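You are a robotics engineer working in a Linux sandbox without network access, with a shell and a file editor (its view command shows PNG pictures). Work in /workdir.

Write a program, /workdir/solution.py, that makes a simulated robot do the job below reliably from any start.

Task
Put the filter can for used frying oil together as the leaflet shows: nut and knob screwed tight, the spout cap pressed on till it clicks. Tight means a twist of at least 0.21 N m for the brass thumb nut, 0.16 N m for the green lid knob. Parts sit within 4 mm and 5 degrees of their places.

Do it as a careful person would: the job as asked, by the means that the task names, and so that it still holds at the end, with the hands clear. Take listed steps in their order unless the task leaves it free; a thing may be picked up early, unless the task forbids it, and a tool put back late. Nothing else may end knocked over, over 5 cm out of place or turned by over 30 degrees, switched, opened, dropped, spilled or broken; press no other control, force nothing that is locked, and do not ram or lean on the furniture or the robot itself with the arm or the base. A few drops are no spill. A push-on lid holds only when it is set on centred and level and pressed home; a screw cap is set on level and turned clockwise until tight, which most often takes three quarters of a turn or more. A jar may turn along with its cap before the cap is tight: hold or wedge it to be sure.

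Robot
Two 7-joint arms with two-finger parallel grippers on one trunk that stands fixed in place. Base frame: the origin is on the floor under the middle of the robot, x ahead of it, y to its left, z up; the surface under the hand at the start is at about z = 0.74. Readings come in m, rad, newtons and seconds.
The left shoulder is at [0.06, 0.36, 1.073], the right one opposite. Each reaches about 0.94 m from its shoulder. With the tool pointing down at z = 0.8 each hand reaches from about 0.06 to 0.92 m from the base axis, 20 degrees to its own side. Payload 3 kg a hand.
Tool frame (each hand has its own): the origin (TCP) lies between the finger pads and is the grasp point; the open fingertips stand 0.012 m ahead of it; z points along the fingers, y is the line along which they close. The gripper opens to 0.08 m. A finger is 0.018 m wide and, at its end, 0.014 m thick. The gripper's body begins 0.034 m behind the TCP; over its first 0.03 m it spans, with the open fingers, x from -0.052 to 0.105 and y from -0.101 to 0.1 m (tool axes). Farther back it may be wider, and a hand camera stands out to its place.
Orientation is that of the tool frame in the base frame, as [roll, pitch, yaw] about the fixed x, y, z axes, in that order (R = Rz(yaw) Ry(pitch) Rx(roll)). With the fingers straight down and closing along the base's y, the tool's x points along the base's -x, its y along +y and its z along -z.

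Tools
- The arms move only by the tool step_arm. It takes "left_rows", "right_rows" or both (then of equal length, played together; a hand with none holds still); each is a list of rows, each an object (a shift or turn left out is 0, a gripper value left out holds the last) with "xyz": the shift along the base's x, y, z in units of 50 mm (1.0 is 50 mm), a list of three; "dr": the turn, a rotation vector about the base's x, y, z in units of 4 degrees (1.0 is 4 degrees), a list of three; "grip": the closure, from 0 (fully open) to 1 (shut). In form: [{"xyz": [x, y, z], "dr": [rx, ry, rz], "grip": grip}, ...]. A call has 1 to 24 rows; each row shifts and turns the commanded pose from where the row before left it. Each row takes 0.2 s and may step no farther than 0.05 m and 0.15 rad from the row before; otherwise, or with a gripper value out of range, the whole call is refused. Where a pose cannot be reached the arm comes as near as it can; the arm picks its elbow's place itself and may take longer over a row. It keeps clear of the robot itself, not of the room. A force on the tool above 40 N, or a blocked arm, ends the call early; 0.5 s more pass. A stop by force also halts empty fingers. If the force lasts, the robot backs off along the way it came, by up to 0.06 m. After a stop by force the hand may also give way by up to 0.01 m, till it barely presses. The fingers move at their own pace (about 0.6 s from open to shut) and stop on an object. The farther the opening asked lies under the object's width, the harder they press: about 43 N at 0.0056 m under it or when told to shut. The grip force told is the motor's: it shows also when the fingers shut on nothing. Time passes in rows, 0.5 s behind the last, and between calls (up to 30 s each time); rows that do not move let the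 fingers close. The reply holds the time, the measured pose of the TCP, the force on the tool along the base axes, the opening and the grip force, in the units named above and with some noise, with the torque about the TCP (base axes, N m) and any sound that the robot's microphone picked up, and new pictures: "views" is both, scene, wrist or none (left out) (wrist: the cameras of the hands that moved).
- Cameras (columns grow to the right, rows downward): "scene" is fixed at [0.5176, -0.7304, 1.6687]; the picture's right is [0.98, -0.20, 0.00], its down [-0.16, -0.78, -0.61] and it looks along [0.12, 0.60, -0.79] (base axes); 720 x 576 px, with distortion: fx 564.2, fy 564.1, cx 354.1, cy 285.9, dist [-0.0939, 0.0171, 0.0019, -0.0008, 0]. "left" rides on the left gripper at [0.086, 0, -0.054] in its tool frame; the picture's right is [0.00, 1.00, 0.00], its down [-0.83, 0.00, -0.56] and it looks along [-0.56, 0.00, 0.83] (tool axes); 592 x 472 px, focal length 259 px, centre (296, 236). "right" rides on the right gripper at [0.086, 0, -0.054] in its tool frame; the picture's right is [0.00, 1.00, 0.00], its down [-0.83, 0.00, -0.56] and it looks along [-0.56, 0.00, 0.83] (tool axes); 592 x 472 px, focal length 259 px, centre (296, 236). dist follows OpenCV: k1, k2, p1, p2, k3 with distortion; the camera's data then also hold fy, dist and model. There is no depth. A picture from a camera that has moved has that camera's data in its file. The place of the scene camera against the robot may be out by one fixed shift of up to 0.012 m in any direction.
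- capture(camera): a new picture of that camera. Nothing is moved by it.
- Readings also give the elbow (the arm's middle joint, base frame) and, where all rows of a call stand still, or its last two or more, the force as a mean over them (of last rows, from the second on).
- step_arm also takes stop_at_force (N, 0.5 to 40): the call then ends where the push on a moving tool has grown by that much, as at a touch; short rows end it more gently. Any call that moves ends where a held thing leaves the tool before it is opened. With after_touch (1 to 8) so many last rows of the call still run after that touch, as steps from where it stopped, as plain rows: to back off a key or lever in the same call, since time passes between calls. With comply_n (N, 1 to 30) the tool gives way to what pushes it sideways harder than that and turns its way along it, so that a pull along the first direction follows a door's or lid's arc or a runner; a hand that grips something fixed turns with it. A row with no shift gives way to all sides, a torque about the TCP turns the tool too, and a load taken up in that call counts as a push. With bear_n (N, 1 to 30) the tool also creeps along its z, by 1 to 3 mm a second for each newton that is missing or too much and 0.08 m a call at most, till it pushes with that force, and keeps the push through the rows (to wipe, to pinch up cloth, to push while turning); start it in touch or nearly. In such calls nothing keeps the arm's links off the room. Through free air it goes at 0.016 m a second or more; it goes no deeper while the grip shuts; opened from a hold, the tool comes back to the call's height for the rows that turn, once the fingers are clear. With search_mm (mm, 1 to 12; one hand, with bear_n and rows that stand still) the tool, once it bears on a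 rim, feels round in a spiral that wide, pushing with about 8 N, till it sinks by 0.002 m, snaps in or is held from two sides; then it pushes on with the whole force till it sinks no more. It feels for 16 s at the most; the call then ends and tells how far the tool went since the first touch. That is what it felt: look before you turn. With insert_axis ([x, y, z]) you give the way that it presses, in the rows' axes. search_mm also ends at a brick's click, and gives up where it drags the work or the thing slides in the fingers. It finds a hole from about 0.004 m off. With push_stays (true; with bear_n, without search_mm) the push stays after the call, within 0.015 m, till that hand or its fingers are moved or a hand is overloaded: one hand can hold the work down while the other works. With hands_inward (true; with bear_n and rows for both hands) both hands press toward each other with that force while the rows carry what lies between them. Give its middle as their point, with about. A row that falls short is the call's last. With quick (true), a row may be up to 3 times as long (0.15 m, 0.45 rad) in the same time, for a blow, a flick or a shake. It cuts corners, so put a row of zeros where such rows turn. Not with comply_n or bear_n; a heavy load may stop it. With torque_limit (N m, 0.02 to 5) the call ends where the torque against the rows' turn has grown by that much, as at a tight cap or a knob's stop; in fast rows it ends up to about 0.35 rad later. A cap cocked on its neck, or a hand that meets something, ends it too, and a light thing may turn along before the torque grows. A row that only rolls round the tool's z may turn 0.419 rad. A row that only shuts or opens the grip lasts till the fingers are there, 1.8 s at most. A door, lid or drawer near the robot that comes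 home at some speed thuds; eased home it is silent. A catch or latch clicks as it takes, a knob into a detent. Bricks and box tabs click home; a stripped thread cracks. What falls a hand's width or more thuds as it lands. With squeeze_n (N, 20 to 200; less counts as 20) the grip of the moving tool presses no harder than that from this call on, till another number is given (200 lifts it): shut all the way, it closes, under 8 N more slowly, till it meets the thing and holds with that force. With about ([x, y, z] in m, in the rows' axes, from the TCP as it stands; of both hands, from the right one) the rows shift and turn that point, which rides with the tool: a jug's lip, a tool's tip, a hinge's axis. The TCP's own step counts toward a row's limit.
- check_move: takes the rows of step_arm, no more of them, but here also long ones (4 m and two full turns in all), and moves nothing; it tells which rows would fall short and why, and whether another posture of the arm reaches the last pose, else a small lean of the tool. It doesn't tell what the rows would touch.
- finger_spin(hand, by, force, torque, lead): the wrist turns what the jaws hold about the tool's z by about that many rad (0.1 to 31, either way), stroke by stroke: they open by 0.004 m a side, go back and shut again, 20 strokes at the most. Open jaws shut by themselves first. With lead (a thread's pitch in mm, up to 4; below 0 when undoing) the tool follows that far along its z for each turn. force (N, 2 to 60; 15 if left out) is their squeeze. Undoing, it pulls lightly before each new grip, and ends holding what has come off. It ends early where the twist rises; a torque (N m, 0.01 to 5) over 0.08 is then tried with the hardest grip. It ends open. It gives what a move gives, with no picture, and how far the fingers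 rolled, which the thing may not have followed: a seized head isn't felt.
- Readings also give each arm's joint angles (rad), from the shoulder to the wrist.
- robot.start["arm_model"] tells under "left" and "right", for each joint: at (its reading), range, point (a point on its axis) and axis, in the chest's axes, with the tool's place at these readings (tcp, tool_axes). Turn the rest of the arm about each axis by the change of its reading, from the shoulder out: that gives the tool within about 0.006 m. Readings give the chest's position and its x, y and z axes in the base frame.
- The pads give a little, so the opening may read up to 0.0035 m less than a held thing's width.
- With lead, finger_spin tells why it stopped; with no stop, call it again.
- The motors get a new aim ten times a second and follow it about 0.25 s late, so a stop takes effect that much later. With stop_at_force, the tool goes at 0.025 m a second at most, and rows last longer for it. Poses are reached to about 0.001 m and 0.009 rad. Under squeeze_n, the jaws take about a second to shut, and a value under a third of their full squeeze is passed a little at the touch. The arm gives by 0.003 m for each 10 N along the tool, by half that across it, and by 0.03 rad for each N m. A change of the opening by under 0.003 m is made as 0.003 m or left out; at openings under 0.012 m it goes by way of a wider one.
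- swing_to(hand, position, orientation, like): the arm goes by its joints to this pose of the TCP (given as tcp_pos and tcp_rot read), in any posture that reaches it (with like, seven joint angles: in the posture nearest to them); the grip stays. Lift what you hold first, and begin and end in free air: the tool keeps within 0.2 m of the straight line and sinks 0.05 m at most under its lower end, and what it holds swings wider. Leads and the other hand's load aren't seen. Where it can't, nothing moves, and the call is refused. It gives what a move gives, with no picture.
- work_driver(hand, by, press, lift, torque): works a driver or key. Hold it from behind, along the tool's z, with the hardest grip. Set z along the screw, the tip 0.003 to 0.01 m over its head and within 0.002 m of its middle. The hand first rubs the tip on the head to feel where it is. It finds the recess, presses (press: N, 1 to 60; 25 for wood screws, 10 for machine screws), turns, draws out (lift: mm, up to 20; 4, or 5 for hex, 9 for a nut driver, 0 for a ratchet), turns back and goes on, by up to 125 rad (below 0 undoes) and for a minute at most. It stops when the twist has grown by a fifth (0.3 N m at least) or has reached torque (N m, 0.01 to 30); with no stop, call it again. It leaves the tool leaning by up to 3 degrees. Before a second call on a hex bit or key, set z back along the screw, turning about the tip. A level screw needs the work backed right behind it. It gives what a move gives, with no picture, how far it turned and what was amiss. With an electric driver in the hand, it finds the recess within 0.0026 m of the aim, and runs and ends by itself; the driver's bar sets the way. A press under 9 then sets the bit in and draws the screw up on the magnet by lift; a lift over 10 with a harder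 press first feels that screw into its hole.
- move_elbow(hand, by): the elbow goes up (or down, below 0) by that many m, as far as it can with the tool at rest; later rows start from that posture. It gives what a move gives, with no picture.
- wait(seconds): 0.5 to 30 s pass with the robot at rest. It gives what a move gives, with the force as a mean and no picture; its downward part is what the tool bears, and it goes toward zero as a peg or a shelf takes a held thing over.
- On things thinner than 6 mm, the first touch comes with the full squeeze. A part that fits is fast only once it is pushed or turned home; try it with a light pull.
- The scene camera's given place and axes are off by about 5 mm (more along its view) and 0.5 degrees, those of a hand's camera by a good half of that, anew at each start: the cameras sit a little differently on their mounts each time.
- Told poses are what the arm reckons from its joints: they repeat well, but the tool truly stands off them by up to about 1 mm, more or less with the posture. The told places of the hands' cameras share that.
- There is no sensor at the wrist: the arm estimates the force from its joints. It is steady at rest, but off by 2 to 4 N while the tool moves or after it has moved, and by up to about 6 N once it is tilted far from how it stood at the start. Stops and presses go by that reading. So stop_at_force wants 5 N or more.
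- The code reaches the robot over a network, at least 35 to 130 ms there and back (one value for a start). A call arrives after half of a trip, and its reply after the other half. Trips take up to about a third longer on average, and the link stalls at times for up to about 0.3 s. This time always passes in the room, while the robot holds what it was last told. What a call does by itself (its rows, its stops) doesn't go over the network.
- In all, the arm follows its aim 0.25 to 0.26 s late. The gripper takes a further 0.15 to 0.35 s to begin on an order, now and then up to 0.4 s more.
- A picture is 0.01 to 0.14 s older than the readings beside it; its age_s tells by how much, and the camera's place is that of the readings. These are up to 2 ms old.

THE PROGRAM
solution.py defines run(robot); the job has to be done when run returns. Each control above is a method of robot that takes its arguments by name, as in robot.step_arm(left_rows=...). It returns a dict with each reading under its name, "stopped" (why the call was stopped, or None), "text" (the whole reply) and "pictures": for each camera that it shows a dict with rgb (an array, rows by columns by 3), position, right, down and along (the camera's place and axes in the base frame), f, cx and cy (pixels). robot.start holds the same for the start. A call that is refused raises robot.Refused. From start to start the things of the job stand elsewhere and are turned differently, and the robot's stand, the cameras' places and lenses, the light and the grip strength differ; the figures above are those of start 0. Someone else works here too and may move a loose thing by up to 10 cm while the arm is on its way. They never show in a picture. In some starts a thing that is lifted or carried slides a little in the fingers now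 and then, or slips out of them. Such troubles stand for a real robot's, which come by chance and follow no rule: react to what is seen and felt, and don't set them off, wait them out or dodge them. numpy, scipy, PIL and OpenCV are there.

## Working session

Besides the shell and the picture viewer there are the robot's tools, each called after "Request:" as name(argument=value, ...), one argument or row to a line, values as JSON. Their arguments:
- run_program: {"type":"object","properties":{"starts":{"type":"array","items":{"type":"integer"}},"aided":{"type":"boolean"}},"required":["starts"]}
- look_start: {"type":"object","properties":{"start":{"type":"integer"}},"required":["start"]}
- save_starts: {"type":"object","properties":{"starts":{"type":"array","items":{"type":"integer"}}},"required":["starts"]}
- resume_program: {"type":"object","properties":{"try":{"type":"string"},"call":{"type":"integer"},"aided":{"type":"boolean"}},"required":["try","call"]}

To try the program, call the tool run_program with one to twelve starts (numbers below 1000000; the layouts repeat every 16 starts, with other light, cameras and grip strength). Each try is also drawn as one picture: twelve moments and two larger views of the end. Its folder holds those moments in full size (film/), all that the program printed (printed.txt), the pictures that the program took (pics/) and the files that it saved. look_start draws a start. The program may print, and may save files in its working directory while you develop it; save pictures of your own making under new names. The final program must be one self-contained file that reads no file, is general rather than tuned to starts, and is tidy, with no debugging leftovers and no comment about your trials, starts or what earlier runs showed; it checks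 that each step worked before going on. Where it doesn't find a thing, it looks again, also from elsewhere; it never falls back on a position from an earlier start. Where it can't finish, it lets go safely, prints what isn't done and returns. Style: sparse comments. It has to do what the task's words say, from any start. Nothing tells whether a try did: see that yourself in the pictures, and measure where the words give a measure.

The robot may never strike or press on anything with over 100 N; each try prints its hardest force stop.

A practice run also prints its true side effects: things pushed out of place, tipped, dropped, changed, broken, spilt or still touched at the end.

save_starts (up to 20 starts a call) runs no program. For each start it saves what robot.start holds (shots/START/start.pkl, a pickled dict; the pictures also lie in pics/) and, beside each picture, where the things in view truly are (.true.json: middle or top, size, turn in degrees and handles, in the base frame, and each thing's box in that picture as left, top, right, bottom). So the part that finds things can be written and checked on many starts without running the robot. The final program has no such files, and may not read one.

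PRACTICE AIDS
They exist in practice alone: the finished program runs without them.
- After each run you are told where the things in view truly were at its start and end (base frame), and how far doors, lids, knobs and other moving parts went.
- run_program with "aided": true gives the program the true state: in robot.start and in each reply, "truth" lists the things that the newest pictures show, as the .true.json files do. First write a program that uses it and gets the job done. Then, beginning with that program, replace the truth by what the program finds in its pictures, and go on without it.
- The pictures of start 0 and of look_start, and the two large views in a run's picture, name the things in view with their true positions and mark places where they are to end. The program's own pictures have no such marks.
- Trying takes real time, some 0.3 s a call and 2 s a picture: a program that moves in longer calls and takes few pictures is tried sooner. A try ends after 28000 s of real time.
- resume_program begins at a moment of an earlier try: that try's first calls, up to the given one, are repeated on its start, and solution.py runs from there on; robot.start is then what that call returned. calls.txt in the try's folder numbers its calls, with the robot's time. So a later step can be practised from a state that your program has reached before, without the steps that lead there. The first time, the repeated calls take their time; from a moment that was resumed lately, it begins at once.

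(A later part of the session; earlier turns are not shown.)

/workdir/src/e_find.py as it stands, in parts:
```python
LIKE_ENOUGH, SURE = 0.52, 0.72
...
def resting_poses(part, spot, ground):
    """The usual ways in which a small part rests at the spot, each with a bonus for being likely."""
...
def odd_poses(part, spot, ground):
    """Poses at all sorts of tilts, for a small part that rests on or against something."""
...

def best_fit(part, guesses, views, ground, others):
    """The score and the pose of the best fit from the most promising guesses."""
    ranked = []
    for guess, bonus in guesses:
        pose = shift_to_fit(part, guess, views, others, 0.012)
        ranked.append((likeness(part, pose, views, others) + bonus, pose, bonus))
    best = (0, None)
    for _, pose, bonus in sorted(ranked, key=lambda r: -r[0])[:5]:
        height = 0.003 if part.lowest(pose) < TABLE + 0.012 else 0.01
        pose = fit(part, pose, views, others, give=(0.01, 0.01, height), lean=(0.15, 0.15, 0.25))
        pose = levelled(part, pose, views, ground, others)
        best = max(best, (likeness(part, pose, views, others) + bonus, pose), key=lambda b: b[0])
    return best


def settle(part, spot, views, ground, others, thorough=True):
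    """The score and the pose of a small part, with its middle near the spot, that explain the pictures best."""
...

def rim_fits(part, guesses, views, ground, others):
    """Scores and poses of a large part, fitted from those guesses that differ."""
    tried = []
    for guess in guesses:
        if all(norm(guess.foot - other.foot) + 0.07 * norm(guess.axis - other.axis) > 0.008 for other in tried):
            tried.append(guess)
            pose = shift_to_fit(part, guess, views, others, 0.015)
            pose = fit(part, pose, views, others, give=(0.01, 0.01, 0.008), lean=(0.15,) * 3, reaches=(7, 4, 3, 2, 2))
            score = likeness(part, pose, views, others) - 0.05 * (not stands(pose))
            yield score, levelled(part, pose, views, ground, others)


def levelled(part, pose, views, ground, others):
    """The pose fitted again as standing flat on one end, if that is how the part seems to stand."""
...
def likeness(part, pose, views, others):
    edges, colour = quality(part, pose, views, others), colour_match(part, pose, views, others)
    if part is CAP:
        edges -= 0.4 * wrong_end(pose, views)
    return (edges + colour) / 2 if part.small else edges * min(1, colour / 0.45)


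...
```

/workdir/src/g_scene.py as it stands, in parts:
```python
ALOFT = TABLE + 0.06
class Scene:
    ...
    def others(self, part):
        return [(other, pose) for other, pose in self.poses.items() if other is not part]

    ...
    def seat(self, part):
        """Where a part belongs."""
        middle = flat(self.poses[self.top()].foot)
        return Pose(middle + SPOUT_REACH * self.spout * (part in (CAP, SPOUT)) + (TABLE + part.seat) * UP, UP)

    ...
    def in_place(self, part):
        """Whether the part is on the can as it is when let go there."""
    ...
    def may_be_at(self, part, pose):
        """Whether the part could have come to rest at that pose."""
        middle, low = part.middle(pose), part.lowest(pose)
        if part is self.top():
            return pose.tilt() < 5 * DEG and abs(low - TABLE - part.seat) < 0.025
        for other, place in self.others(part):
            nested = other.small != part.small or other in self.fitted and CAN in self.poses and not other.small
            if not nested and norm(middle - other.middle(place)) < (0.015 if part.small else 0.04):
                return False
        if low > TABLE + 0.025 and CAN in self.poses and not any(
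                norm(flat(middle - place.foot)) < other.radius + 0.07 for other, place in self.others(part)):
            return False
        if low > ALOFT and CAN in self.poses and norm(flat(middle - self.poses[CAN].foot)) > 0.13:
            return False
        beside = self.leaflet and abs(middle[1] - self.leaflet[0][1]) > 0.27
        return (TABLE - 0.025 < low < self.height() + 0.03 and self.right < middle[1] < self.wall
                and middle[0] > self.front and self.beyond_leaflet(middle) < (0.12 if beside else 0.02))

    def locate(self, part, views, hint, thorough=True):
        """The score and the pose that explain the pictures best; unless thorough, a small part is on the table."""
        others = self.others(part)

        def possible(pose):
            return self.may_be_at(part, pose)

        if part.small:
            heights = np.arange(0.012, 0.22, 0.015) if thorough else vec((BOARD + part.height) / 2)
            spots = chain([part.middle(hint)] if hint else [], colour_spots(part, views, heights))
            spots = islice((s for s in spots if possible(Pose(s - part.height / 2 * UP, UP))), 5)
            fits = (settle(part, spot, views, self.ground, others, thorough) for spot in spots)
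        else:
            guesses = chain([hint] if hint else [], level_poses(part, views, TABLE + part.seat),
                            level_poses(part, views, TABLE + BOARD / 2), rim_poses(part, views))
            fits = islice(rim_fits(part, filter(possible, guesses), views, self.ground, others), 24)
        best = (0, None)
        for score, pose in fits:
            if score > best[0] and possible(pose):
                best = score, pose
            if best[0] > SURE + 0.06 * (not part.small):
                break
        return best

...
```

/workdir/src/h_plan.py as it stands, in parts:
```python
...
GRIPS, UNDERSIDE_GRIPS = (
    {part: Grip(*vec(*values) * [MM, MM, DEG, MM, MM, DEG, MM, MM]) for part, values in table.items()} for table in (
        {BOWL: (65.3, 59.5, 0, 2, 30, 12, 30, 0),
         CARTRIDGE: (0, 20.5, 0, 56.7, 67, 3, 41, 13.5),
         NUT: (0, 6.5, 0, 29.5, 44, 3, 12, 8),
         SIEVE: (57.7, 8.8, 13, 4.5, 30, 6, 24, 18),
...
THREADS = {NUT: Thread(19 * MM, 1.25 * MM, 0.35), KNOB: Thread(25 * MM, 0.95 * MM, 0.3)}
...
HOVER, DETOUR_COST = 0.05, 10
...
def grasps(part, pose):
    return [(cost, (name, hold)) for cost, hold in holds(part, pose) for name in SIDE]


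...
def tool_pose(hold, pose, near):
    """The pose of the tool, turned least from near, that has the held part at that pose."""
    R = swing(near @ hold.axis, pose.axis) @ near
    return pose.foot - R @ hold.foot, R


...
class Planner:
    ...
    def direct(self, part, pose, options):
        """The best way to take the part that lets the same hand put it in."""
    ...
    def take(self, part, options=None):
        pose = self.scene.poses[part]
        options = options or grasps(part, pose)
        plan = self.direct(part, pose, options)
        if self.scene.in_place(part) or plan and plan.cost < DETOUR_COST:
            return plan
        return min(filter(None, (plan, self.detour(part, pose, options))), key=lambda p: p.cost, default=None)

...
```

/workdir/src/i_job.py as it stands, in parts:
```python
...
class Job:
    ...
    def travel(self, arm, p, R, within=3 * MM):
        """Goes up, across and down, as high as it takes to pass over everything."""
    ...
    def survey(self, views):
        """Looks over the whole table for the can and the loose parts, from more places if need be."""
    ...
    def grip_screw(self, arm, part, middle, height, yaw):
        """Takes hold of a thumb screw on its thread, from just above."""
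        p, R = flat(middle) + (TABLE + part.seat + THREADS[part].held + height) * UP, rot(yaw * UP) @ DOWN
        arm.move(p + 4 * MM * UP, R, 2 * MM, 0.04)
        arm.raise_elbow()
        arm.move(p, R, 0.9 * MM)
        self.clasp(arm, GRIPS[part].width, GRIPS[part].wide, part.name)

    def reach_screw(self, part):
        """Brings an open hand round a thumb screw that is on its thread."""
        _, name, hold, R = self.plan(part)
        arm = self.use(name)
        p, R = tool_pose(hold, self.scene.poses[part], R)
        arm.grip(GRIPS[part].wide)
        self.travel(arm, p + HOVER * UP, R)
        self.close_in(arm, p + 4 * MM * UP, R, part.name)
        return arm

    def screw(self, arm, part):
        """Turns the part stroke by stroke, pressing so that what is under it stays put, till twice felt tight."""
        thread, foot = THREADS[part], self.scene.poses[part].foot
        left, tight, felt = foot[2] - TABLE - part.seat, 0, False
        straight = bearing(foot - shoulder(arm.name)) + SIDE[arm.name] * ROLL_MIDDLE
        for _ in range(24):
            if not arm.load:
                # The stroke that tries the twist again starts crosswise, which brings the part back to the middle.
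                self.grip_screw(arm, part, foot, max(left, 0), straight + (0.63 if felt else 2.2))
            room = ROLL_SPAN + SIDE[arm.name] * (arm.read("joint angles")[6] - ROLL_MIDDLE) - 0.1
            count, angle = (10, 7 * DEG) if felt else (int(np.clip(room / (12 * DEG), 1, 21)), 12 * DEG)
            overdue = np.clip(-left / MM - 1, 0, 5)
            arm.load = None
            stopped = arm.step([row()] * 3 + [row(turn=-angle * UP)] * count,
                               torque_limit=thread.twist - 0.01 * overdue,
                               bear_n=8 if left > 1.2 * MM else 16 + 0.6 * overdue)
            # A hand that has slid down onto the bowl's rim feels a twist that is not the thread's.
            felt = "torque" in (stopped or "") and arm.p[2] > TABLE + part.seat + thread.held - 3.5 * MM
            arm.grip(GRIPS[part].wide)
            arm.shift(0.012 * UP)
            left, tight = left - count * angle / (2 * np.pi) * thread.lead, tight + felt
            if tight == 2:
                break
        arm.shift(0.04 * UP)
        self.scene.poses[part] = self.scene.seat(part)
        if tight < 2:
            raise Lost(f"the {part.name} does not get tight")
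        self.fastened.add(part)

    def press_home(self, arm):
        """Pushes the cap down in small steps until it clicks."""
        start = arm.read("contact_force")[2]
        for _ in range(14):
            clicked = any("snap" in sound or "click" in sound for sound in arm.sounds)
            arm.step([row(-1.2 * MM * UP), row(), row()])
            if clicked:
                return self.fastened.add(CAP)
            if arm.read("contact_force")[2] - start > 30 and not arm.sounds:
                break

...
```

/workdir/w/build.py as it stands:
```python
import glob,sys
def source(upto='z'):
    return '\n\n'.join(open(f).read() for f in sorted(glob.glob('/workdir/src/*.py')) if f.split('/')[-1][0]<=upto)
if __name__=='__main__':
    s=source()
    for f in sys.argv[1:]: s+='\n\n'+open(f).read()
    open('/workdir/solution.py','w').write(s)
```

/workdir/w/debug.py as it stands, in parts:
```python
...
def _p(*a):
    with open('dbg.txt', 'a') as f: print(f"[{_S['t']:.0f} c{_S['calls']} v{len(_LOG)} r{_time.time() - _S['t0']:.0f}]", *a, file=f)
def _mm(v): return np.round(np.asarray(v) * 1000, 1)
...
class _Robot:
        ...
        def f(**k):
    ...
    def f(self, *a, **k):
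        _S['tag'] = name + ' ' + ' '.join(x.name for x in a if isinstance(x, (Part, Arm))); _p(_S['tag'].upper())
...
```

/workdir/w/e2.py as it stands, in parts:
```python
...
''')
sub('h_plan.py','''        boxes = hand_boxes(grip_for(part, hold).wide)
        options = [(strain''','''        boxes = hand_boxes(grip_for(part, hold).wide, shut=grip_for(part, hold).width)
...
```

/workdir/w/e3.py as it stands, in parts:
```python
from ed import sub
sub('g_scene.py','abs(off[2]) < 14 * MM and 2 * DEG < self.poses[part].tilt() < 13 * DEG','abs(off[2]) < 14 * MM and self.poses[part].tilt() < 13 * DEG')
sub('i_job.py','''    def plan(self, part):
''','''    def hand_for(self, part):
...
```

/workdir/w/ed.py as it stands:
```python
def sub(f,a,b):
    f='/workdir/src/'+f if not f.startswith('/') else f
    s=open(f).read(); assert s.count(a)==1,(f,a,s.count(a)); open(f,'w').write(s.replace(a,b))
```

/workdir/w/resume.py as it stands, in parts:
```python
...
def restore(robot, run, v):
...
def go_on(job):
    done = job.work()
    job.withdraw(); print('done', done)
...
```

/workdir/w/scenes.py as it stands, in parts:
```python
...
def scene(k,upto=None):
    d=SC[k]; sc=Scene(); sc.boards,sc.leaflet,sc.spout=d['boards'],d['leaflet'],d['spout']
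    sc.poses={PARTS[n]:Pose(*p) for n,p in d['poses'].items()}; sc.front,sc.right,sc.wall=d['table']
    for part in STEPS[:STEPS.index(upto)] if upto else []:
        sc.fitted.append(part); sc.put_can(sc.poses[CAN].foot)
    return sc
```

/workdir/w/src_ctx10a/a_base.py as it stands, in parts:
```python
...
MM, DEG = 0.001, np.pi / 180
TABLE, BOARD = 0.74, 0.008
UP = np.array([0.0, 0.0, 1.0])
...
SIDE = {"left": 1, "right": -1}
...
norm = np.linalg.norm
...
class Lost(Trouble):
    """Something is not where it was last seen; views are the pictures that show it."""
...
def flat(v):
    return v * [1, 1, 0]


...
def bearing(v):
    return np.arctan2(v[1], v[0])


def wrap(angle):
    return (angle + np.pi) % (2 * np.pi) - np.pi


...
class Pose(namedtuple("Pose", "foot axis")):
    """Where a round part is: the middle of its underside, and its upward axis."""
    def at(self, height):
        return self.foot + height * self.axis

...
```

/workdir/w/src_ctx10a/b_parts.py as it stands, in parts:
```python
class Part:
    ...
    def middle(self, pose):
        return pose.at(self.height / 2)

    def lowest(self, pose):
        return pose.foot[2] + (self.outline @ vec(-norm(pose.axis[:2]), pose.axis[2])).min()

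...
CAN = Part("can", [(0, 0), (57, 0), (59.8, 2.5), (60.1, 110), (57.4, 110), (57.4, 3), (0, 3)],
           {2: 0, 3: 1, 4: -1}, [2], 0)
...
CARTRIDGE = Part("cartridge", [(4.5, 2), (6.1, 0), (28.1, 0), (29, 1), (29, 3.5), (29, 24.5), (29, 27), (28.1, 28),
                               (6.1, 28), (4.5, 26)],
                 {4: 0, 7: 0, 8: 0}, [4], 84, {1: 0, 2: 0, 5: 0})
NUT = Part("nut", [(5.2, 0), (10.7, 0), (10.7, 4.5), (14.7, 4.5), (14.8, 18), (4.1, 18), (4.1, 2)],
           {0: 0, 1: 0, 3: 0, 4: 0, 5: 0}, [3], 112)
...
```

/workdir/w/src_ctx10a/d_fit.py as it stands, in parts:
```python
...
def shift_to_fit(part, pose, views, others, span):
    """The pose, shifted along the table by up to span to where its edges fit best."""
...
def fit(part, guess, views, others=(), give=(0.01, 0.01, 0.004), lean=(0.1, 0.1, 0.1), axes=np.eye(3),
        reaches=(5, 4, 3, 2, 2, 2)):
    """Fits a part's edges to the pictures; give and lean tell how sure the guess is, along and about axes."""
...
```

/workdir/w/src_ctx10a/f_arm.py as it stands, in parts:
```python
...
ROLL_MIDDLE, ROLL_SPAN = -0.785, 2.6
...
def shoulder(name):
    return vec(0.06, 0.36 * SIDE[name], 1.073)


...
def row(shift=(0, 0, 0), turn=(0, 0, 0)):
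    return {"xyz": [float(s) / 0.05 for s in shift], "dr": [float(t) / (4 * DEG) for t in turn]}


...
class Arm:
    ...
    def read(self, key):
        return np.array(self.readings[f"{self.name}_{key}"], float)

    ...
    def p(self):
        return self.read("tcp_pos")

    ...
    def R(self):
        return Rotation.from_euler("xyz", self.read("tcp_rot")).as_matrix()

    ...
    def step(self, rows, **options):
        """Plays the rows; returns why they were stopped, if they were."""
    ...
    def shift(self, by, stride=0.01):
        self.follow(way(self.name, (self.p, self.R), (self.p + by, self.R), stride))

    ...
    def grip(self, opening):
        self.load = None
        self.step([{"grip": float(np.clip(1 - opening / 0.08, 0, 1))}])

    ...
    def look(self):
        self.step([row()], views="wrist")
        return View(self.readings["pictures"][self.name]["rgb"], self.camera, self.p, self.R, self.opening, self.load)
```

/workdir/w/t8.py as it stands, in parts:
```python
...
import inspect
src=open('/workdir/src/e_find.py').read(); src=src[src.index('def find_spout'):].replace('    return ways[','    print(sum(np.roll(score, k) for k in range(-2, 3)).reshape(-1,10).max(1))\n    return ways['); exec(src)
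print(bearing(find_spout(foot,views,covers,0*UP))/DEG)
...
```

```bash
cd /workdir && cut -c1-240 runs/044_start62/dbg.txt
```

```text
[441 c2 v0 r293] 12 21 F 21.2 z0 871.9 p [  1.7   0.7 870.4] op 28.9 T0 T1 T2 0.21 0.22 -0.01 twist 0.23 Fz 11.4 
[450 c6 v0 r298]   elbow right [ 321.  -290.9 1255.9]
[461 c10 v0 r313] 12 21 F 21.0 z0 870.9 p [  2.9  -2.9 870.4] op 29.2 T0 T1 T2 0.15 0.41 0.05 twist 0.36 Fz 14.4 
[473 c16 v0 r321] 12 10 F 20.8 z0 870.8 p [  1.   -0.8 870.1] op 28.9 T0 T1 T2 -0.02 -0.06 -0.02 twist -0.04 Fz 1.0 stopped in row 6 (right hand): the torque grew by the amount
[484 c22 v0 r333] 12 10 F 21.0 z0 871.7 p [  0.8   0.2 870.2] op 29.2 T0 T1 T2 0.12 0.3 0.07 twist 0.23 Fz 12.0 
[499 c28 v0 r347] 13 21 F 21.1 z0 871.2 p [  2.    0.2 870.1] op 29.2 T0 T1 T2 0.16 0.29 0.05 twist 0.24 Fz 14.6 
[514 c35 v0 r361] 13 10 F 21.0 z0 871.5 p [  1.7   1.8 870.3] op 28.9 T0 T1 T2 0.08 0.38 0.06 twist 0.32 Fz 16.5 
[527 c41 v0 r372] 13 10 F 21.4 z0 871.1 p [  0.3   1.  865.9] op 29.6 T0 T1 T2 0.14 0.35 0.05 twist 0.3 Fz 12.3 
[534 c44 v0 r376]   elbow right [ 297.  -244.  1265.9]
[545 c49 v0 r389] 14 21 F 21.1 z0 871.3 p [  2.    0.2 866. ] op 29.6 T0 T1 T2 0.16 0.14 0.15 twist -0.01 Fz 0.2 stopped in row 18 (right hand): the torque grew by the amoun
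[555 c55 v0 r398] 14 10 F 20.6 z0 870.9 p [  1.5   0.8 870.3] op 28.9 T0 T1 T2 0.13 0.06 0.1 twist -0.04 Fz 0.5 stopped in row 11 (right hand): the torque grew by the amoun
[566 c61 v0 r407] 14 10 F 21.4 z0 871.1 p [  1.2   0.7 870.3] op 28.9 T0 T1 T2 0.23 0.3 -0.01 twist 0.31 Fz 14.0 
[582 c67 v0 r425] 12 21 F 21.1 z0 871.3 p [  1.5  -0.7 865.9] op 29.6 T0 T1 T2 0.16 0.3 0.04 twist 0.26 Fz 12.2 
[601 c74 v0 r440] 10 21 F 21.7 z0 870.7 p [  1.1   0.1 870.4] op 29.2 T0 T1 T2 0.17 0.32 0.16 twist 0.16 Fz 10.9 
[614 c80 v0 r453] 10 10 F 21.2 z0 870.5 p [  0.5   0.9 870.3] op 28.9 T0 T1 T2 0.26 0.2 0.13 twist 0.07 Fz 7.8 
[624 c86 v0 r465] 8 10 F 20.6 z0 870.4 p [  0.3   0.2 870.2] op 28.9 T0 T1 T2 0.13 0.31 0.09 twist 0.22 Fz 9.7 
[634 c94 v0 r472] 16 10 F 21.1 z0 871.6 p [  2.3   2.1 870.2] op 28.9 T0 T1 T2 0.05 0.04 0.08 twist -0.04 Fz 0.9 stopped in row 6 (right hand): the torque grew by the amount
[644 c100 v0 r482] 16 10 F 21.0 z0 871.5 p [  3.5   2.8 870.1] op 28.9 T0 T1 T2 0.13 0.03 0.02 twist 0.01 Fz -0.3 stopped in row 13 (right hand): the torque grew by the amoun
[648 c103 v1 r484] {<<run_path>.Part object at 0x7fd3774adbe0>: {'name': 'cream oil can', 'centre': [0.679, -0.039, 0.795], 'size': [0.232, 0.12, 0.11], 'yaw': -114.0, 'tilt': 0, 'foot_top_z': [0.74, 0.85]}, <<run_path>.Part object at 0x7fd
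[648 c103 v1 r484] END bowl [ 0.5 -1.2 -0. ] 0 | cartridge [-0.5 -1.2 -0. ] 0 | nut [ 0.5 -1.2 -0. ] 0 | sieve [  68.5 -224.2 -128.5] 0 | lid [-107.5  233.8 -148.5] 0 | knob [ -47.5 -393.2 -182. ] 0 | cap [  92.6 -431.6  -88. ] 0 cpu 1 elbo
```

```bash
cd /workdir/w && cat > x.py <<'E'
@resumed
def run(robot):
    job = restore(robot, '043_start62', 27)
    arm = job.arms['right']; arm.load = None; part = NUT
    foot = job.scene.seat(NUT).foot; thread = THREADS[NUT]
    straight = bearing(foot - shoulder(arm.name)) + SIDE[arm.name] * ROLL_MIDDLE
    arm.grip(.044); arm.shift(.012 * UP)
    ops = {}
    for k in range(6):
        job.grip_screw(arm, part, foot, 0, straight + 2 + k * 5 * DEG)
        ops[bearing(-arm.R[:, 0])] = arm.opening; _p(k, _mm(arm.opening))
        arm.grip(.044); arm.shift(.012 * UP)
    phase = min(ops, key=ops.get)
    for n, (P, count, angle) in enumerate([(16, 21, 12), (16, 10, 7)] * 10):
        aim = straight + (0.63 if count == 10 else 2.2)
        aim += (phase - aim + 15 * DEG) % (30 * DEG) - 15 * DEG
        job.grip_screw(arm, part, foot, 0, aim)
        T0 = arm.read('ft_torque')[2]; F = arm.read('grip_force'); z0 = arm.p[2]; op0 = arm.opening
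        st = arm.step([row()] * 3 + [row(turn=-angle * DEG * UP)] * count, torque_limit=.35, bear_n=P)
        T1, F1, p1, op = arm.read('ft_torque')[2], arm.read('contact_force'), arm.p, arm.opening
        phase = bearing(-arm.R[:, 0])
        arm.grip(GRIPS[part].wide)
        T2 = arm.read('ft_torque')[2]
        _p(P, count, 'F', F, 'z0', _mm(z0), 'p', _mm(p1 - flat(foot)), 'op', _mm(op0), _mm(op), 'T0 T1 T2', T0, T1, T2, 'twist', round(T1 - T2, 3), 'Fz', round(F1[2] - arm.read('contact_force')[2], 1), (st or '')[:60])
        arm.shift(0.012 * UP)
    arm.shift(.05 * UP); arm.look()
E
cd .. && python w/build.py w/debug.py w/resume.py w/x.py
```

```text
(no output)
```

Request:
resume_program(
  try="043_start62",
  call=201,
  aided=true,
)

```text
start 62: the program ran to its end; ended at 727 s after 169 calls; force stops 0; side effects: none; picture: runs/045_start62/film.png
truly, at the start (base frame, m): cream oil can middle [0.681, -0.036, 0.795], turned -96.0 degrees; filter bowl middle [0.823, 0.28, 0.788], turned -91.0 degrees; filter cartridge middle [0.464, -0.153, 0.754], turned -4.0 degrees; mesh sieve middle [0.748, -0.262, 0.761], turned -164.0 degrees; oil can lid middle [0.572, 0.196, 0.766], turned -91.0 degrees; brass thumb nut middle [0.585, -0.333, 0.757], turned 90.0 degrees; green lid knob middle [0.632, -0.431, 0.755], turned -94.0 degrees; spout cap middle [0.815, -0.373, 0.757], turned 6.0 degrees; purple drying board middle [0.705, -0.278, 0.744], turned -90.0 degrees; green drying board middle [0.681, 0.213, 0.744], turned -82.0 degrees; filter can leaflet middle [0.98, -0.298, 0.873], turned -90.0 degrees
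truly, at the end (base frame, m): cream oil can middle [0.68, -0.033, 0.795], turned 152.0 degrees; filter bowl middle [0.682, -0.033, 0.86], turned -106.0 degrees; filter cartridge middle [0.681, -0.034, 0.838], turned -5.0 degrees; mesh sieve middle [0.748, -0.262, 0.761], turned -165.0 degrees; oil can lid middle [0.572, 0.196, 0.766], turned -91.0 degrees; brass thumb nut middle [0.682, -0.033, 0.861], turned -144.0 degrees; green lid knob middle [0.632, -0.431, 0.755], turned -94.0 degrees; spout cap middle [0.815, -0.373, 0.757], turned 6.0 degrees; purple drying board middle [0.705, -0.278, 0.744], turned -90.0 degrees; green drying board middle [0.681, 0.213, 0.744], turned -82.0 degrees; filter can leaflet middle [0.98, -0.298, 0.873], turned -90.0 degrees
```

```bash
cd /workdir && cut -c1-200 runs/045_start62/dbg.txt
```

```text
[439 c5 v0 r6] 0 28.9
[447 c13 v0 r11] 1 28.9
[453 c18 v0 r15] 2 29.2
[457 c22 v0 r19]   elbow right [ 321.  -290.2 1256. ]
[460 c25 v0 r21] 3 29.6
[466 c30 v0 r26] 4 29.6
[470 c35 v0 r30] 5 29.2
[484 c42 v0 r48] 16 21 F 20.5 z0 871.3 p [  1.3   3.6 870. ] op 28.9 28.9 T0 T1 T2 0.23 0.12 0.04 twist 0.08 Fz 15.2 
[497 c48 v0 r58] 16 10 F 21.1 z0 871.0 p [  1.8   3.2 870.1] op 28.9 29.6 T0 T1 T2 0.11 0.06 0.05 twist 0.01 Fz 2.1 stopped in row 8 (right hand): the torque grew by the amount
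[515 c55 v0 r84] 16 21 F 20.9 z0 870.6 p [  2.6   0.1 865.9] op 29.6 29.6 T0 T1 T2 0.13 0.28 0.06 twist 0.22 Fz 16.5 
[530 c61 v0 r98] 16 10 F 21.1 z0 871.0 p [  0.    1.6 870.2] op 29.6 28.9 T0 T1 T2 0.18 0.5 0.18 twist 0.32 Fz 14.6 
[544 c67 v0 r112] 16 21 F 20.9 z0 870.8 p [  4.6   1.  869.8] op 28.9 28.9 T0 T1 T2 0.14 0.04 0.09 twist -0.05 Fz 0.8 stopped in row 14 (right hand): the torque grew by the amoun
[553 c75 v0 r121] 16 10 F 21.0 z0 871.5 p [  2.6   1.  870.3] op 28.9 28.9 T0 T1 T2 0.12 0.08 0.06 twist 0.02 Fz -0.6 stopped in row 7 (right hand): the torque grew by the amount
[559 c78 v0 r124]   elbow right [ 321.9 -290.8 1255.1]
[564 c82 v0 r129] 16 21 F 20.6 z0 870.3 p [  1.4  -0.1 870.3] op 29.2 29.2 T0 T1 T2 0.04 0.21 0.2 twist 0.01 Fz 1.7 stopped in row 5 (right hand): the torque grew by the amount
[576 c88 v0 r143] 16 10 F 21.2 z0 871.2 p [  2.1   1.8 870.2] op 29.2 29.2 T0 T1 T2 0.24 0.27 0.05 twist 0.22 Fz 16.2 
[589 c94 v0 r156] 16 21 F 21.5 z0 871.6 p [  2.1   1.9 869.7] op 29.2 29.2 T0 T1 T2 0.13 0.01 0.01 twist 0.0 Fz 0.4 stopped in row 9 (right hand): the torque grew by the amount
[597 c100 v0 r164] 16 10 F 21.1 z0 870.5 p [  2.3   0.7 870.4] op 28.9 28.9 T0 T1 T2 0.03 0.18 0.08 twist 0.1 Fz 0.5 stopped in row 6 (right hand): the torque grew by the amount
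[603 c103 v0 r168]   elbow right [ 294.9 -238.8 1264.9]
[615 c107 v0 r191] 16 21 F 21.0 z0 870.6 p [  1.5   0.5 866. ] op 28.9 29.6 T0 T1 T2 0.12 0.48 0.15 twist 0.33 Fz 16.1 
[630 c113 v0 r208] 16 10 F 21.0 z0 871.0 p [  0.4   0.4 870.1] op 29.6 28.9 T0 T1 T2 0.17 0.04 0.08 twist -0.04 Fz 2.1 stopped in row 11 (right hand): the torque grew by the amoun
[645 c120 v0 r232] 16 21 F 20.8 z0 870.8 p [  2.1   1.3 870. ] op 29.6 29.2 T0 T1 T2 0.24 0.15 -0.05 twist 0.2 Fz 14.6 
[657 c126 v0 r245] 16 10 F 21.0 z0 871.4 p [  1.6  -0.3 870.1] op 29.2 29.6 T0 T1 T2 -0.08 0.1 0.07 twist 0.03 Fz 0.4 stopped in row 6 (right hand): the torque grew by the amount
[667 c132 v0 r256] 16 21 F 21.3 z0 870.9 p [  0.9   1.7 870.1] op 29.6 28.9 T0 T1 T2 0.15 0.12 0.07 twist 0.05 Fz 0.6 stopped in row 8 (right hand): the torque grew by the amount
[676 c139 v0 r266] 16 10 F 20.7 z0 871.0 p [  1.7   1.7 869.9] op 28.9 29.2 T0 T1 T2 0.12 0.12 -0.01 twist 0.13 Fz 0.7 stopped in row 6 (right hand): the torque grew by the amount
[685 c145 v0 r275] 16 21 F 21.2 z0 871.0 p [  1.2   1.1 870.3] op 28.9 29.2 T0 T1 T2 0.15 0.21 0.21 twist 0.0 Fz 1.3 stopped in row 4 (right hand): the torque grew by the amount
[697 c153 v0 r289] 16 10 F 21.0 z0 870.7 p [  1.   -1.8 870.4] op 29.2 29.2 T0 T1 T2 0.06 0.13 0.14 twist -0.01 Fz 2.0 stopped in row 7 (right hand): the torque grew by the amount
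[713 c159 v0 r309] 16 21 F 20.6 z0 871.1 p [  2.6   1.3 870.2] op 29.2 29.6 T0 T1 T2 0.21 0.09 0.07 twist 0.02 Fz 0.0 stopped in row 22 (right hand): the torque grew by the amoun
[724 c166 v0 r320] 16 10 F 21.3 z0 870.3 p [  2.5   2.3 868.3] op 29.6 28.9 T0 T1 T2 0.04 0.14 -0.03 twist 0.17 Fz 0.4 stopped in row 8 (right hand): the torque grew by the amount
[727 c169 v1 r323] END bowl [ 0.9  0.6 -0. ] 0 | cartridge [-0.1 -0.4 -0. ] 0 | nut [ 0.9  0.6 -0. ] 0 | sieve [  66.9 -228.4 -128.5] 0 | lid [-109.1  229.6 -148.5] 0 | knob [ -49.1 -397.4 -182. ] 0 |
```

```bash
cd /workdir/w && python - <<'E'
from ed import sub
s=open('/workdir/src/i_job.py').read()
a=s.index('    def screw(self, arm, part):'); b=s.index('    def press_home')
s=s[:a]+'''    def stroke(self, arm, part, count, angle, press, twist):
        """Turns the held thumb screw, pressing so that what is under it stays put; returns whether it felt tight."""
        arm.load = None
        stopped = arm.step([row()] * 3 + [row(turn=-angle * UP)] * count, torque_limit=twist, bear_n=press)
        # A hand that has slid down onto the bowl's rim feels a twist that is not the thread's.
        felt = "torque" in (stopped or "") and arm.p[2] > TABLE + part.seat + THREADS[part].held - 3.5 * MM
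        arm.grip(GRIPS[part].wide)
        arm.shift(0.012 * UP)
        return felt

    def screw(self, arm, part):
        """Runs the part down its thread, then tightens it in short strokes until it has twice felt tight."""
        thread, foot = THREADS[part], self.scene.poses[part].foot
        straight = bearing(foot - shoulder(arm.name)) + SIDE[arm.name] * ROLL_MIDDLE
        left, tight = 2 * np.pi * (foot[2] - TABLE - part.seat) / thread.lead, 0
        for _ in range(16):
            if left < 1:
                break
            if not arm.load:
                self.grip_screw(arm, part, foot, left * thread.lead / (2 * np.pi), straight + 2.2)
            room = ROLL_SPAN + SIDE[arm.name] * (arm.read("joint angles")[6] - ROLL_MIDDLE) - 0.1
            start = bearing(arm.R[:, 0])
            self.stroke(arm, part, int(np.clip(min(room, left) / (12 * DEG), 1, 21)), 12 * DEG, 8, thread.twist)
            left -= wrap(start - bearing(arm.R[:, 0]) - 2) + 2
        for k in range(16):
            # Every other stroke starts crosswise, which brings the part back to the middle.
            self.grip_screw(arm, part, foot, 0, straight + (0.63 if k % 2 else 2.2))
            overdue = np.clip(k - 3, 0, 5)
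            tight += self.stroke(arm, part, 10, 9 * DEG, 16 + 0.4 * overdue, thread.twist - 0.01 * overdue)
            if tight == 2:
                break
        arm.shift(0.04 * UP)
        self.scene.poses[part] = self.scene.seat(part)
        if tight < 2:
            raise Lost(f"the {part.name} does not get tight")
        self.fastened.add(part)

'''+s[b:]
open('/workdir/src/i_job.py','w').write(s)
sub('i_job.py','''        p, R = tool_pose(hold, self.scene.poses[part], R)
        arm.grip(GRIPS[part].wide)
        self.travel(arm, p + HOVER * UP, R)''','''        p, R = tool_pose(hold, Pose(self.scene.poses[part].foot, UP), R)
        arm.grip(GRIPS[part].wide)
        self.travel(arm, p + HOVER * UP, R)''')
sub('h_plan.py','''        pose = self.scene.poses[part]
        options = options or grasps(part, pose)
        plan = self.direct(part, pose, options)
        if self.scene.in_place(part) or plan and plan.cost < DETOUR_COST:
''','''        placed = self.scene.in_place(part)
        pose = Pose(self.scene.seat(part).at(GRIPS[part].rest), UP) if placed else self.scene.poses[part]
        options = options or grasps(part, pose)
        plan = self.direct(part, pose, options)
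        if placed or plan and plan.cost < DETOUR_COST:
''')
s=open('/workdir/src/e_find.py').read()
a=s.index('def best_fit('); b=s.index('def rim_fits(')
s=s[:a]+'''def promising_fits(part, guesses, views, ground, others):
    """Scores and poses of a small part, fitted from the most promising guesses."""
    ranked = []
    for guess, bonus in guesses:
        pose = shift_to_fit(part, guess, views, others, 0.012)
        ranked.append((likeness(part, pose, views, others) + bonus, pose, bonus))
    for _, pose, bonus in sorted(ranked, key=lambda r: -r[0])[:5]:
        height = 0.003 if part.lowest(pose) < TABLE + 0.012 else 0.01
        pose = fit(part, pose, views, others, give=(0.01, 0.01, height), lean=(0.15, 0.15, 0.25))
        pose = levelled(part, pose, views, ground, others)
        if part is CARTRIDGE and pose.axis[2] < 0:
            pose = Pose(pose.at(part.height), -pose.axis)
        yield likeness(part, pose, views, others) + bonus, pose


'''+s[b:]
open('/workdir/src/e_find.py','w').write(s)
sub('g_scene.py','''            fits = (settle(part, spot, views, self.ground, others, thorough) for spot in spots)
''','''            fits = (self.settle(part, spot, views, thorough) for spot in spots)
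''')
sub('g_scene.py','''    def locate(self''','''    def settle(self, part, spot, views, thorough):
        """The score and the pose of a small part, with its middle near the spot, that explain the pictures best."""
        best, rounds = (0, None), []
        if spot[2] < TABLE + 0.05:
            rounds.append(resting_poses(part, flat(spot) + TABLE * UP, self.ground))
        if thorough:
            rounds.append(odd_poses(part, spot, self.ground))
        for guesses in rounds:
            if best[0] < SURE:
                fits = promising_fits(part, guesses, views, self.ground, self.others(part))
                best = max([best] + [f for f in fits if self.may_be_at(part, f[1])], key=lambda f: f[0])
        return best

    def locate(self''')
sub('g_scene.py','''        if low > ALOFT and CAN in self.poses and norm(flat(middle - self.poses[CAN].foot)) > 0.13:
            return False
''','''        if low > ALOFT and CAN in self.poses:
            off_axis = norm(flat(middle - self.poses[CAN].foot))
            if off_axis > 0.13 or off_axis < 6 * MM and part in THREADS and pose.axis[2] < 0:
                return False
''')
E
cat > x.py <<'E'
@resumed
def run(robot):
    job = restore(robot, '043_start62', 27)
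    for a in job.arms.values(): a.load = None
    job.scene.poses[NUT] = Pose(job.scene.seat(NUT).at(.008), UP)
    try: job.survey([])
    except Trouble: pass
    go_on(job)
E
cd .. && python w/build.py w/debug.py w/resume.py w/x.py; grep -n "settle(" w/*.py | head
```

```text
w/g_new.py:93:            fits = (settle(part, spot, views, self.ground, others, thorough) for spot in spots)
w/scenes.py:10:            sc.poses[part]=settle(part,np.array(t['centre']),V.get(part,views),sc.ground)[1]
```

Request:
resume_program(
  try="043_start62",
  call=224,
  aided=true,
)

```text
start 62: the program ran to its end; ended at 2077 s after 647 calls; force stops 1, the hardest at 40 N; side effects: none; picture: runs/046_start62/film.png
truly, at the start (base frame, m): cream oil can middle [0.681, -0.036, 0.795], turned -96.0 degrees; filter bowl middle [0.823, 0.28, 0.788], turned -91.0 degrees; filter cartridge middle [0.464, -0.153, 0.754], turned -4.0 degrees; mesh sieve middle [0.748, -0.262, 0.761], turned -164.0 degrees; oil can lid middle [0.572, 0.196, 0.766], turned -91.0 degrees; brass thumb nut middle [0.585, -0.333, 0.757], turned 90.0 degrees; green lid knob middle [0.632, -0.431, 0.755], turned -94.0 degrees; spout cap middle [0.815, -0.373, 0.757], turned 6.0 degrees; purple drying board middle [0.705, -0.278, 0.744], turned -90.0 degrees; green drying board middle [0.681, 0.213, 0.744], turned -82.0 degrees; filter can leaflet middle [0.98, -0.298, 0.873], turned -90.0 degrees
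truly, at the end (base frame, m): cream oil can middle [0.703, -0.025, 0.795], turned -57.0 degrees; filter bowl middle [0.704, -0.024, 0.86], turned 99.0 degrees; mesh sieve middle [0.703, -0.024, 0.889], turned 166.0 degrees; oil can lid middle [0.702, -0.024, 0.914], turned 3.0 degrees; green lid knob middle [0.702, -0.024, 0.937], turned -119.0 degrees; spout cap middle [0.646, 0.065, 0.845], turned -177.0 degrees; purple drying board middle [0.705, -0.278, 0.744], turned -90.0 degrees
nut: the nut is not where it was
nut: the part is not to be seen
nut: the part is not to be seen
done True
```

```bash
cd /workdir && cut -c1-270 runs/046_start62/dbg.txt
```

```text
[0 c0 v0 r54] SURVEY 
[528 c24 v6 r85]   spout 133 126.0
[528 c24 v6 r111]    0.44 sieve err [0.3 0.4 0.5] tilt 0.0/0 | lid err [-0.5 -0.5 -0.2] tilt 1.0/0 | bowl err [-0.1 -1.   0. ] tilt 0.0/0 | knob err [ 1.1  0.5 -0. ] tilt 0.0/0 | cap err [0.6 0.  0.3] tilt 4.2/0 | nut err [-21.7  -9.5   8. ] tilt 0.0/0
[595 c43 v12 r165]   spout 128 126.0
[595 c43 v12 r214]    0.5 sieve err [0.2 0.5 0.5] tilt 0.0/0 | lid err [-0.2 -0.6 -0.1] tilt 1.0/0 | bowl err [-0.4  0.2  0. ] tilt 0.0/0 | knob err [1.  0.3 0. ] tilt 0.0/0 | cap err [0.  0.2 0.6] tilt 4.5/0 | nut err [-21.7  -9.5   8. ] tilt 0.0/0
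[666 c67 v18 r292]   spout 129 126.0
[666 c67 v18 r354]    0.43 sieve err [0.2 0.5 0.6] tilt 0.0/0 | lid err [-0.3 -0.7 -0. ] tilt 0.8/0 | bowl err [-0.3  0.   0. ] tilt 0.0/0 | knob err [1.1 0.1 0. ] tilt 0.0/0 | cap err [-0.   0.2  0.9] tilt 4.8/0 | nut err [-21.7  -9.5   8. ] tilt 0.0/0
[666 c67 v18 r354] PICK NUT
[708 c72 v19 r371]   elbow right [ 299.2 -288.8 1284.1]
[708 c73 v20 r386] !! Lost the nut is not where it was ['pick', 'measure_loose', '__init__'] op 0
[708 c73 v20 r386] SURVEY 
[763 c97 v26 r436]   spout 133 126.0
[763 c97 v26 r483]    0.48 sieve err [-0.   0.5  0.5] tilt 0.0/0 | lid err [-0.9 -0.5 -0.2] tilt 0.9/0 | bowl err [-0.7 -0.1  0. ] tilt 0.0/0 | knob err [ 1.   0.5 -0. ] tilt 0.0/0 | cap err [0.1 0.2 0.7] tilt 4.0/0
[830 c116 v32 r541]   spout 126 126.0
[830 c116 v32 r596]    0.51 sieve err [-0.1  0.5  0.6] tilt 0.0/0 | lid err [-0.4 -0.6 -0.1] tilt 0.9/0 | bowl err [-0.6 -0.1  0. ] tilt 0.0/0 | knob err [0.9 0.5 0. ] tilt 0.0/0 | cap err [-1.1  0.8  1.9] tilt 3.5/0
[901 c140 v38 r665]   spout 126 126.0
[901 c140 v38 r736]    0.49 sieve err [-0.1  0.5  0.6] tilt 0.0/0 | lid err [-0.5 -0.8 -0. ] tilt 0.9/0 | bowl err [-0.5 -0.1  0. ] tilt 0.0/0 | knob err [0.9 0.2 0. ] tilt 0.0/0 | cap err [-0.9  0.7  1.7] tilt 3.6/0
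[901 c140 v38 r736] !! Lost the part is not to be seen ['work', 'survey', '__init__'] op 0
[901 c140 v38 r736] SURVEY 
[972 c164 v44 r783]   spout 133 126.0
[972 c164 v44 r823]    0.45 sieve err [0.4 0.4 0.5] tilt 0.0/0 | lid err [-0.4 -0.6 -0.4] tilt 0.9/0 | bowl err [ 0.2 -1.   0. ] tilt 0.0/0 | knob err [ 1.   0.4 -0. ] tilt 0.0/0 | cap err [ 0.7 -0.3  0.2] tilt 4.5/0
[1039 c183 v50 r889]   spout 125 126.0
[1039 c183 v50 r947]    0.37 sieve err [0.1 0.5 0.5] tilt 0.0/0 | lid err [-0.1 -0.8  0. ] tilt 1.1/0 | bowl err [-0.2  0.2  0. ] tilt 0.0/0 | knob err [ 1.2  0.4 -0. ] tilt 0.0/0 | cap err [-0.5  0.2  1.1] tilt 4.1/0
[1110 c207 v56 r1008]   spout 130 126.0
[1110 c207 v56 r1075]    0.43 sieve err [-0.   0.4  0.5] tilt 0.0/0 | lid err [-0.2 -0.8  0.2] tilt 1.0/0 | bowl err [-0.2  0.2  0. ] tilt 0.0/0 | knob err [ 1.   0.2 -0. ] tilt 0.0/0 | cap err [-0.4  0.1  0.9] tilt 4.3/0
[1110 c207 v56 r1075] !! Lost the part is not to be seen ['work', 'survey', '__init__'] op 0
[1110 c207 v56 r1075] SURVEY 
[1181 c231 v62 r1119]   spout 134 126.0
[1181 c231 v62 r1158]    0.47 sieve err [0.1 0.2 0.5] tilt 0.0/0 | lid err [-0.5 -0.8 -0.2] tilt 0.9/0 | bowl err [ 0.1 -1.2  0. ] tilt 0.0/0 | knob err [ 0.7  0.3 -0. ] tilt 0.0/0 | cap err [ 0.3 -0.3  0.1] tilt 4.7/0
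[1248 c250 v68 r1219]   spout 129 126.0
[1248 c250 v68 r1284]    0.51 sieve err [-0.1  0.4  0.5] tilt 0.0/0 | lid err [-0.1 -0.6  0.2] tilt 1.2/0 | bowl err [-0.2  0.2  0. ] tilt 0.0/0 | knob err [0.7 0.3 0. ] tilt 0.0/0 | cap err [-0.4  0.2  0.4] tilt 4.2/0
[1319 c274 v74 r1353]   spout 131 126.0
[1319 c274 v74 r1426]    0.53 sieve err [-0.1  0.4  0.5] tilt 0.0/0 | lid err [-0.3 -0.7  0.1] tilt 1.0/0 | bowl err [-0.   0.2  0. ] tilt 0.0/0 | knob err [0.9 0.2 0. ] tilt 0.0/0 | cap err [-0.2  0.1  0.3] tilt 4.5/0 | nut err [  1.7  15.3 -22.4] tilt 5.0/0
[1319 c274 v74 r1426] PICK NUT
[1365 c280 v75 r1462]   elbow right [ 300.1 -279.  1279. ]
[1366 c281 v76 r1471]   loose err [-0.5  0.  -0.1] tilt 0.7/0 q [0.8, 0.77]
[1366 c281 v76 r1471] REACH_SCREW NUT
[1366 c281 v76 r1471]   plan right lean 0 cost 1.1
[1425 c312 v76 r1514]   strokes s16@870.1*7 s16@870.0 s16@870.2*5
[1425 c312 v76 r1514] CHECK_FITTED RIGHT NUT
[1434 c316 v78 r1521]   level bowl [703.2 -25.  819.5] err [ 0.2  0.2 -0.5] tilt 0.3/0 q [0.73, 0.72]
[1434 c316 v78 r1521]   spout 122 122.0
[1434 c316 v78 r1521]   FITTED nut [ 1.7 -1.1 -0. ] 0
[1434 c316 v78 r1521] PICK SIEVE
[1447 c322 v80 r1531]   loose err [-0.2 -0.3  0.5] tilt 0.0/0 q [0.87, 0.86]
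[1447 c322 v80 r1532]   plan right lean 0 cost 1.3
[1461 c326 v81 r1538]   loose err [-0.1 -0.2  0.5] tilt 0.0/0 q [0.87, 0.85, 0.68]
[1475 c339 v83 r1550]   load hold [ 0.1 57.  18.1] -0.0 seen [ 0.1 57.  18.1] -0.0 true [ 0.4 57.4 18.1] tilt 0.1/0 q 0.75 op 4.8 F 21.5
[1475 c339 v83 r1550] PUT_IN RIGHT
[1482 c342 v84 r1556]   load hold [ 0.2 57.1 18. ] -0.2 seen [ 0.2 57.1 18. ] -0.2 true [ 0.5 57.3 17.7] tilt 0.4/0 q 0.59 op 4.8 F 21.2
[1482 c342 v84 r1556]   level bowl [703.3 -24.9 819.4] err [ 0.3  0.2 -0.6] tilt 0.1/0 q [0.73, 0.71, 0.86]
[1493 c352 v84 r1565]   lowered to [-0.4  0.3 19.2] F [1.2 0.4 2.3]
[1497 c355 v84 r1568] CHECK_FITTED RIGHT SIEVE
[1505 c359 v86 r1573]   FITTED sieve [ 1.7 -1.1 -0.5] 0
[1505 c359 v86 r1573] PICK LID
[1522 c366 v88 r1587]   loose err [-0.7 -0.1 -0.4] tilt 0.6/0 q [0.73, 0.78]
[1522 c366 v88 r1587]   plan left lean 5 cost 0.5
[1535 c370 v89 r1593]   loose err [-0.3 -0.2 -0.5] tilt 0.2/0 q [0.76, 0.73, 0.74]
[1549 c383 v91 r1605]   load hold [-0.9  0.  11.9] 5.0 seen [-0.9  0.  11.9] 5.0 true [-0.1  0.5 10.4] tilt 0.2/0 q 0.69 op 25.2 F 21.2
[1549 c383 v91 r1605] PUT_IN LEFT
[1559 c386 v91 r1612]   elbow left [ 313.9  252.  1247.9]
[1559 c387 v92 r1614]   load hold [-1.   0.2 11.9] 4.8 seen [-1.   0.2 11.9] 4.8 true [-0.5 -0.2 10.7] tilt 0.2/0 q 0.74 op 25.2 F 21.5
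[1559 c387 v92 r1614]   level sieve [702.8 -25.7 875.8] err [-0.2 -0.7  0.3] tilt 0.0/0 q [0.66]
[1568 c393 v92 r1620]   lowered to [-0.3 -0.5 -1.1] F [0.6 0.  1.6]
[1572 c396 v92 r1623] CHECK_FITTED LEFT LID
[1582 c400 v94 r1629]   FITTED lid [ 1.7 -1.1 -0.5] 0
[1582 c400 v94 r1629] PICK KNOB
[1605 c410 v96 r1644]   loose err [ 0.4 -0.3 -0. ] tilt 0.0/0 q [0.66, 0.64]
[1605 c410 v96 r1644]   plan right lean 0 cost 1.4
[1614 c414 v97 r1650]   loose err [ 0.5 -0.3 -0. ] tilt 0.0/0 q [0.67, 0.64, 0.58]
[1628 c427 v99 r1659]   load hold [ 0.7 -0.   8.6] -0.4 seen [ 2.1 -0.1  7.4] -2.5 true [0.5 0.3 8. ] tilt 0.0/0 q 0.6 op 31.1 F 20.5
[1628 c427 v99 r1659] PUT_IN RIGHT
[1638 c430 v100 r1667]   load hold [ 0.7 -0.   8.6] -0.4 seen [ 2.1 -0.1  7.4] -2.5 true [ 0.  -0.7  7.9] tilt 0.3/0 q 0.53 op 31.1 F 20.8
[1638 c430 v100 r1667]   level lid [702.4 -25.6 894.5] err [-0.6 -0.6 -1. ] tilt 0.2/0 q [0.84]
[1649 c440 v100 r1677]   lowered to [-0.2 -0.2  3.2] F [1.5 1.2 1.9]
[1762 c494 v100 r1792]   strokes L8@947.9 L8@949.2 L8@948.4 L8@947.2 L8@947.2 s16@945.0 s16@946.8*6 s16@946.5*6
[1762 c494 v100 r1792] CHECK_FITTED RIGHT KNOB
[1771 c498 v102 r1798]   level lid [704.3 -25.7 895.7] err [ 0.4 -0.5  0.2] tilt 0.6/0 q [0.77, 0.8]
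[1771 c498 v102 r1798]   spout 124 122.0
[1771 c498 v102 r1798]   FITTED knob [ 1.7 -1.1  0. ] 0
[1771 c498 v102 r1798] PICK CAP
[1788 c504 v104 r1807]   level lid [703.4 -25.4 895.3] err [-0.6 -0.4 -0.2] tilt 0.1/0 q [0.75, 0.7]
[1788 c504 v104 r1807]   spout 130 122.0
[1788 c504 v104 r1808]   level spout [646.6  64.4 831. ] at [646.6  64.4 839.5] tilt 0.1 q [0.5, 0.37]
[1827 c517 v106 r1836]   loose err [-0.1 -0.3 -0. ] tilt 0.8/0 q [0.85, 0.85]
[1827 c517 v106 r1843]   plan right lean -5 cost 11.8
[1843 c521 v107 r1851]   loose err [-0.1 -0.3 -0.2] tilt 0.7/0 q [0.84, 0.85, 0.84]
[1858 c534 v109 r1861]   load hold [ 0.6 -0.   5.5] -5.0 seen [ 1.1 -0.1  5.3] -3.4 true [0.3 0.2 5.4] tilt 0.3/0 q 0.69 op 21.5 F 21.1
[1858 c534 v109 r1861] PUT_IN RIGHT
[1858 c534 v109 r1861] PUT_DOWN RIGHT
[1876 c537 v109 r1882] SET_DOWN RIGHT
[1884 c541 v109 r1888] PICK CAP
[1901 c547 v111 r1897]   level lid [703.7 -25.5 895.3] err [-0.3 -0.5 -0.2] tilt 0.1/0 q [0.75, 0.72]
[1901 c547 v111 r1897]   spout 130 122.0
[1901 c547 v111 r1898]   level spout [646.8  64.4 831. ] at [646.8  64.3 839.5] tilt 0.1 q [0.48, 0.38]
[1919 c554 v113 r1911]   loose err [-0.4 -0.8 -0. ] tilt 0.0/0 q [0.82, 0.81]
[1919 c554 v113 r1912]   plan left lean -15 cost 3.1
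[1929 c558 v114 r1917]   loose err [-0.4 -1.   0. ] tilt 0.0/0 q [0.81, 0.78, 0.78]
[1943 c571 v116 r1927]   load hold [ 1.5 -0.   6.1] -15.2 seen [3.9 0.3 4.4] -18.1 true [ 2.3 -0.4  5.1] tilt 0.4/0 q 0.54 op 21.5 F 21.1
[1943 c571 v116 r1927] PUT_IN LEFT
[1949 c573 v116 r1933] TAKE_HANDLE RIGHT
[1979 c589 v116 r1960]   clasp 14.1
[1980 c590 v117 r1962]   load hold [ 1.5 -0.   6.1] -15.2 seen [3.9 0.3 4.4] -18.1 true [2.6 0.2 5.3] tilt 0.2/1 q 0.42 op 21.5 F 20.6
[1980 c590 v117 r1962]   level spout [645.7  63.8 831. ] at [645.7  63.8 839.5] tilt 0.1 q [0.42]
[1992 c600 v117 r1990]   lowered to [ 0.  -0.2  1.1] F [ 0.7 -0.4  1.3]
[1998 c605 v117 r2004]   >> heard: snap
[1999 c606 v117 r2007]   pressed [646.1  63.9 851.1] [-0.3 -0.3 12.5] [-0.8  0.3  0.4]
[2011 c612 v117 r2018] CHECK_FITTED LEFT CAP
[2020 c616 v119 r2024]   FITTED cap [ 1.2  0.4 -0. ] 0
[2020 c616 v119 r2024] CENTRE_LID 
[2040 c625 v121 r2037]   level lid [704.8 -25.2 895.2] err [-0.2 -0.2 -0.3] tilt 0.1/0 q [0.79, 0.81]
[2040 c625 v121 r2037]   level can [702.5 -24.  740. ] err [-0.5  0.9 -0. ] tilt 0.1/0 q [0.74, 0.86]
[2040 c625 v121 r2037] REACH_SCREW KNOB
[2040 c625 v121 r2037]   plan right lean 0 cost 1.1
[2071 c646 v123 r2057]   level lid [702.5 -24.1 895. ] err [ 0.4 -0.1 -0.5] tilt 0.2/0 q [0.82, 0.71]
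[2071 c646 v123 r2058]   level can [702.7 -24.  739.3] err [-0.1  1.  -0.7] tilt 0.2/0 q [0.85, 0.78]
[2076 c647 v123 r2060] END bowl [ 1.7 -0.1 -0. ] 0 | cartridge [ 0.7 -0.1 -0. ] 0 | nut [ 1.7 -0.1 -0. ] 0 | sieve [ 0.7 -0.1 -0.5] 0 | lid [-0.3 -0.1 -0.5] 0 | knob [-0.3 -0.1  0. ] 0 | cap [ 1.2  0.4 -0. ] 0 cpu 1092 elbow y max 0.413
```

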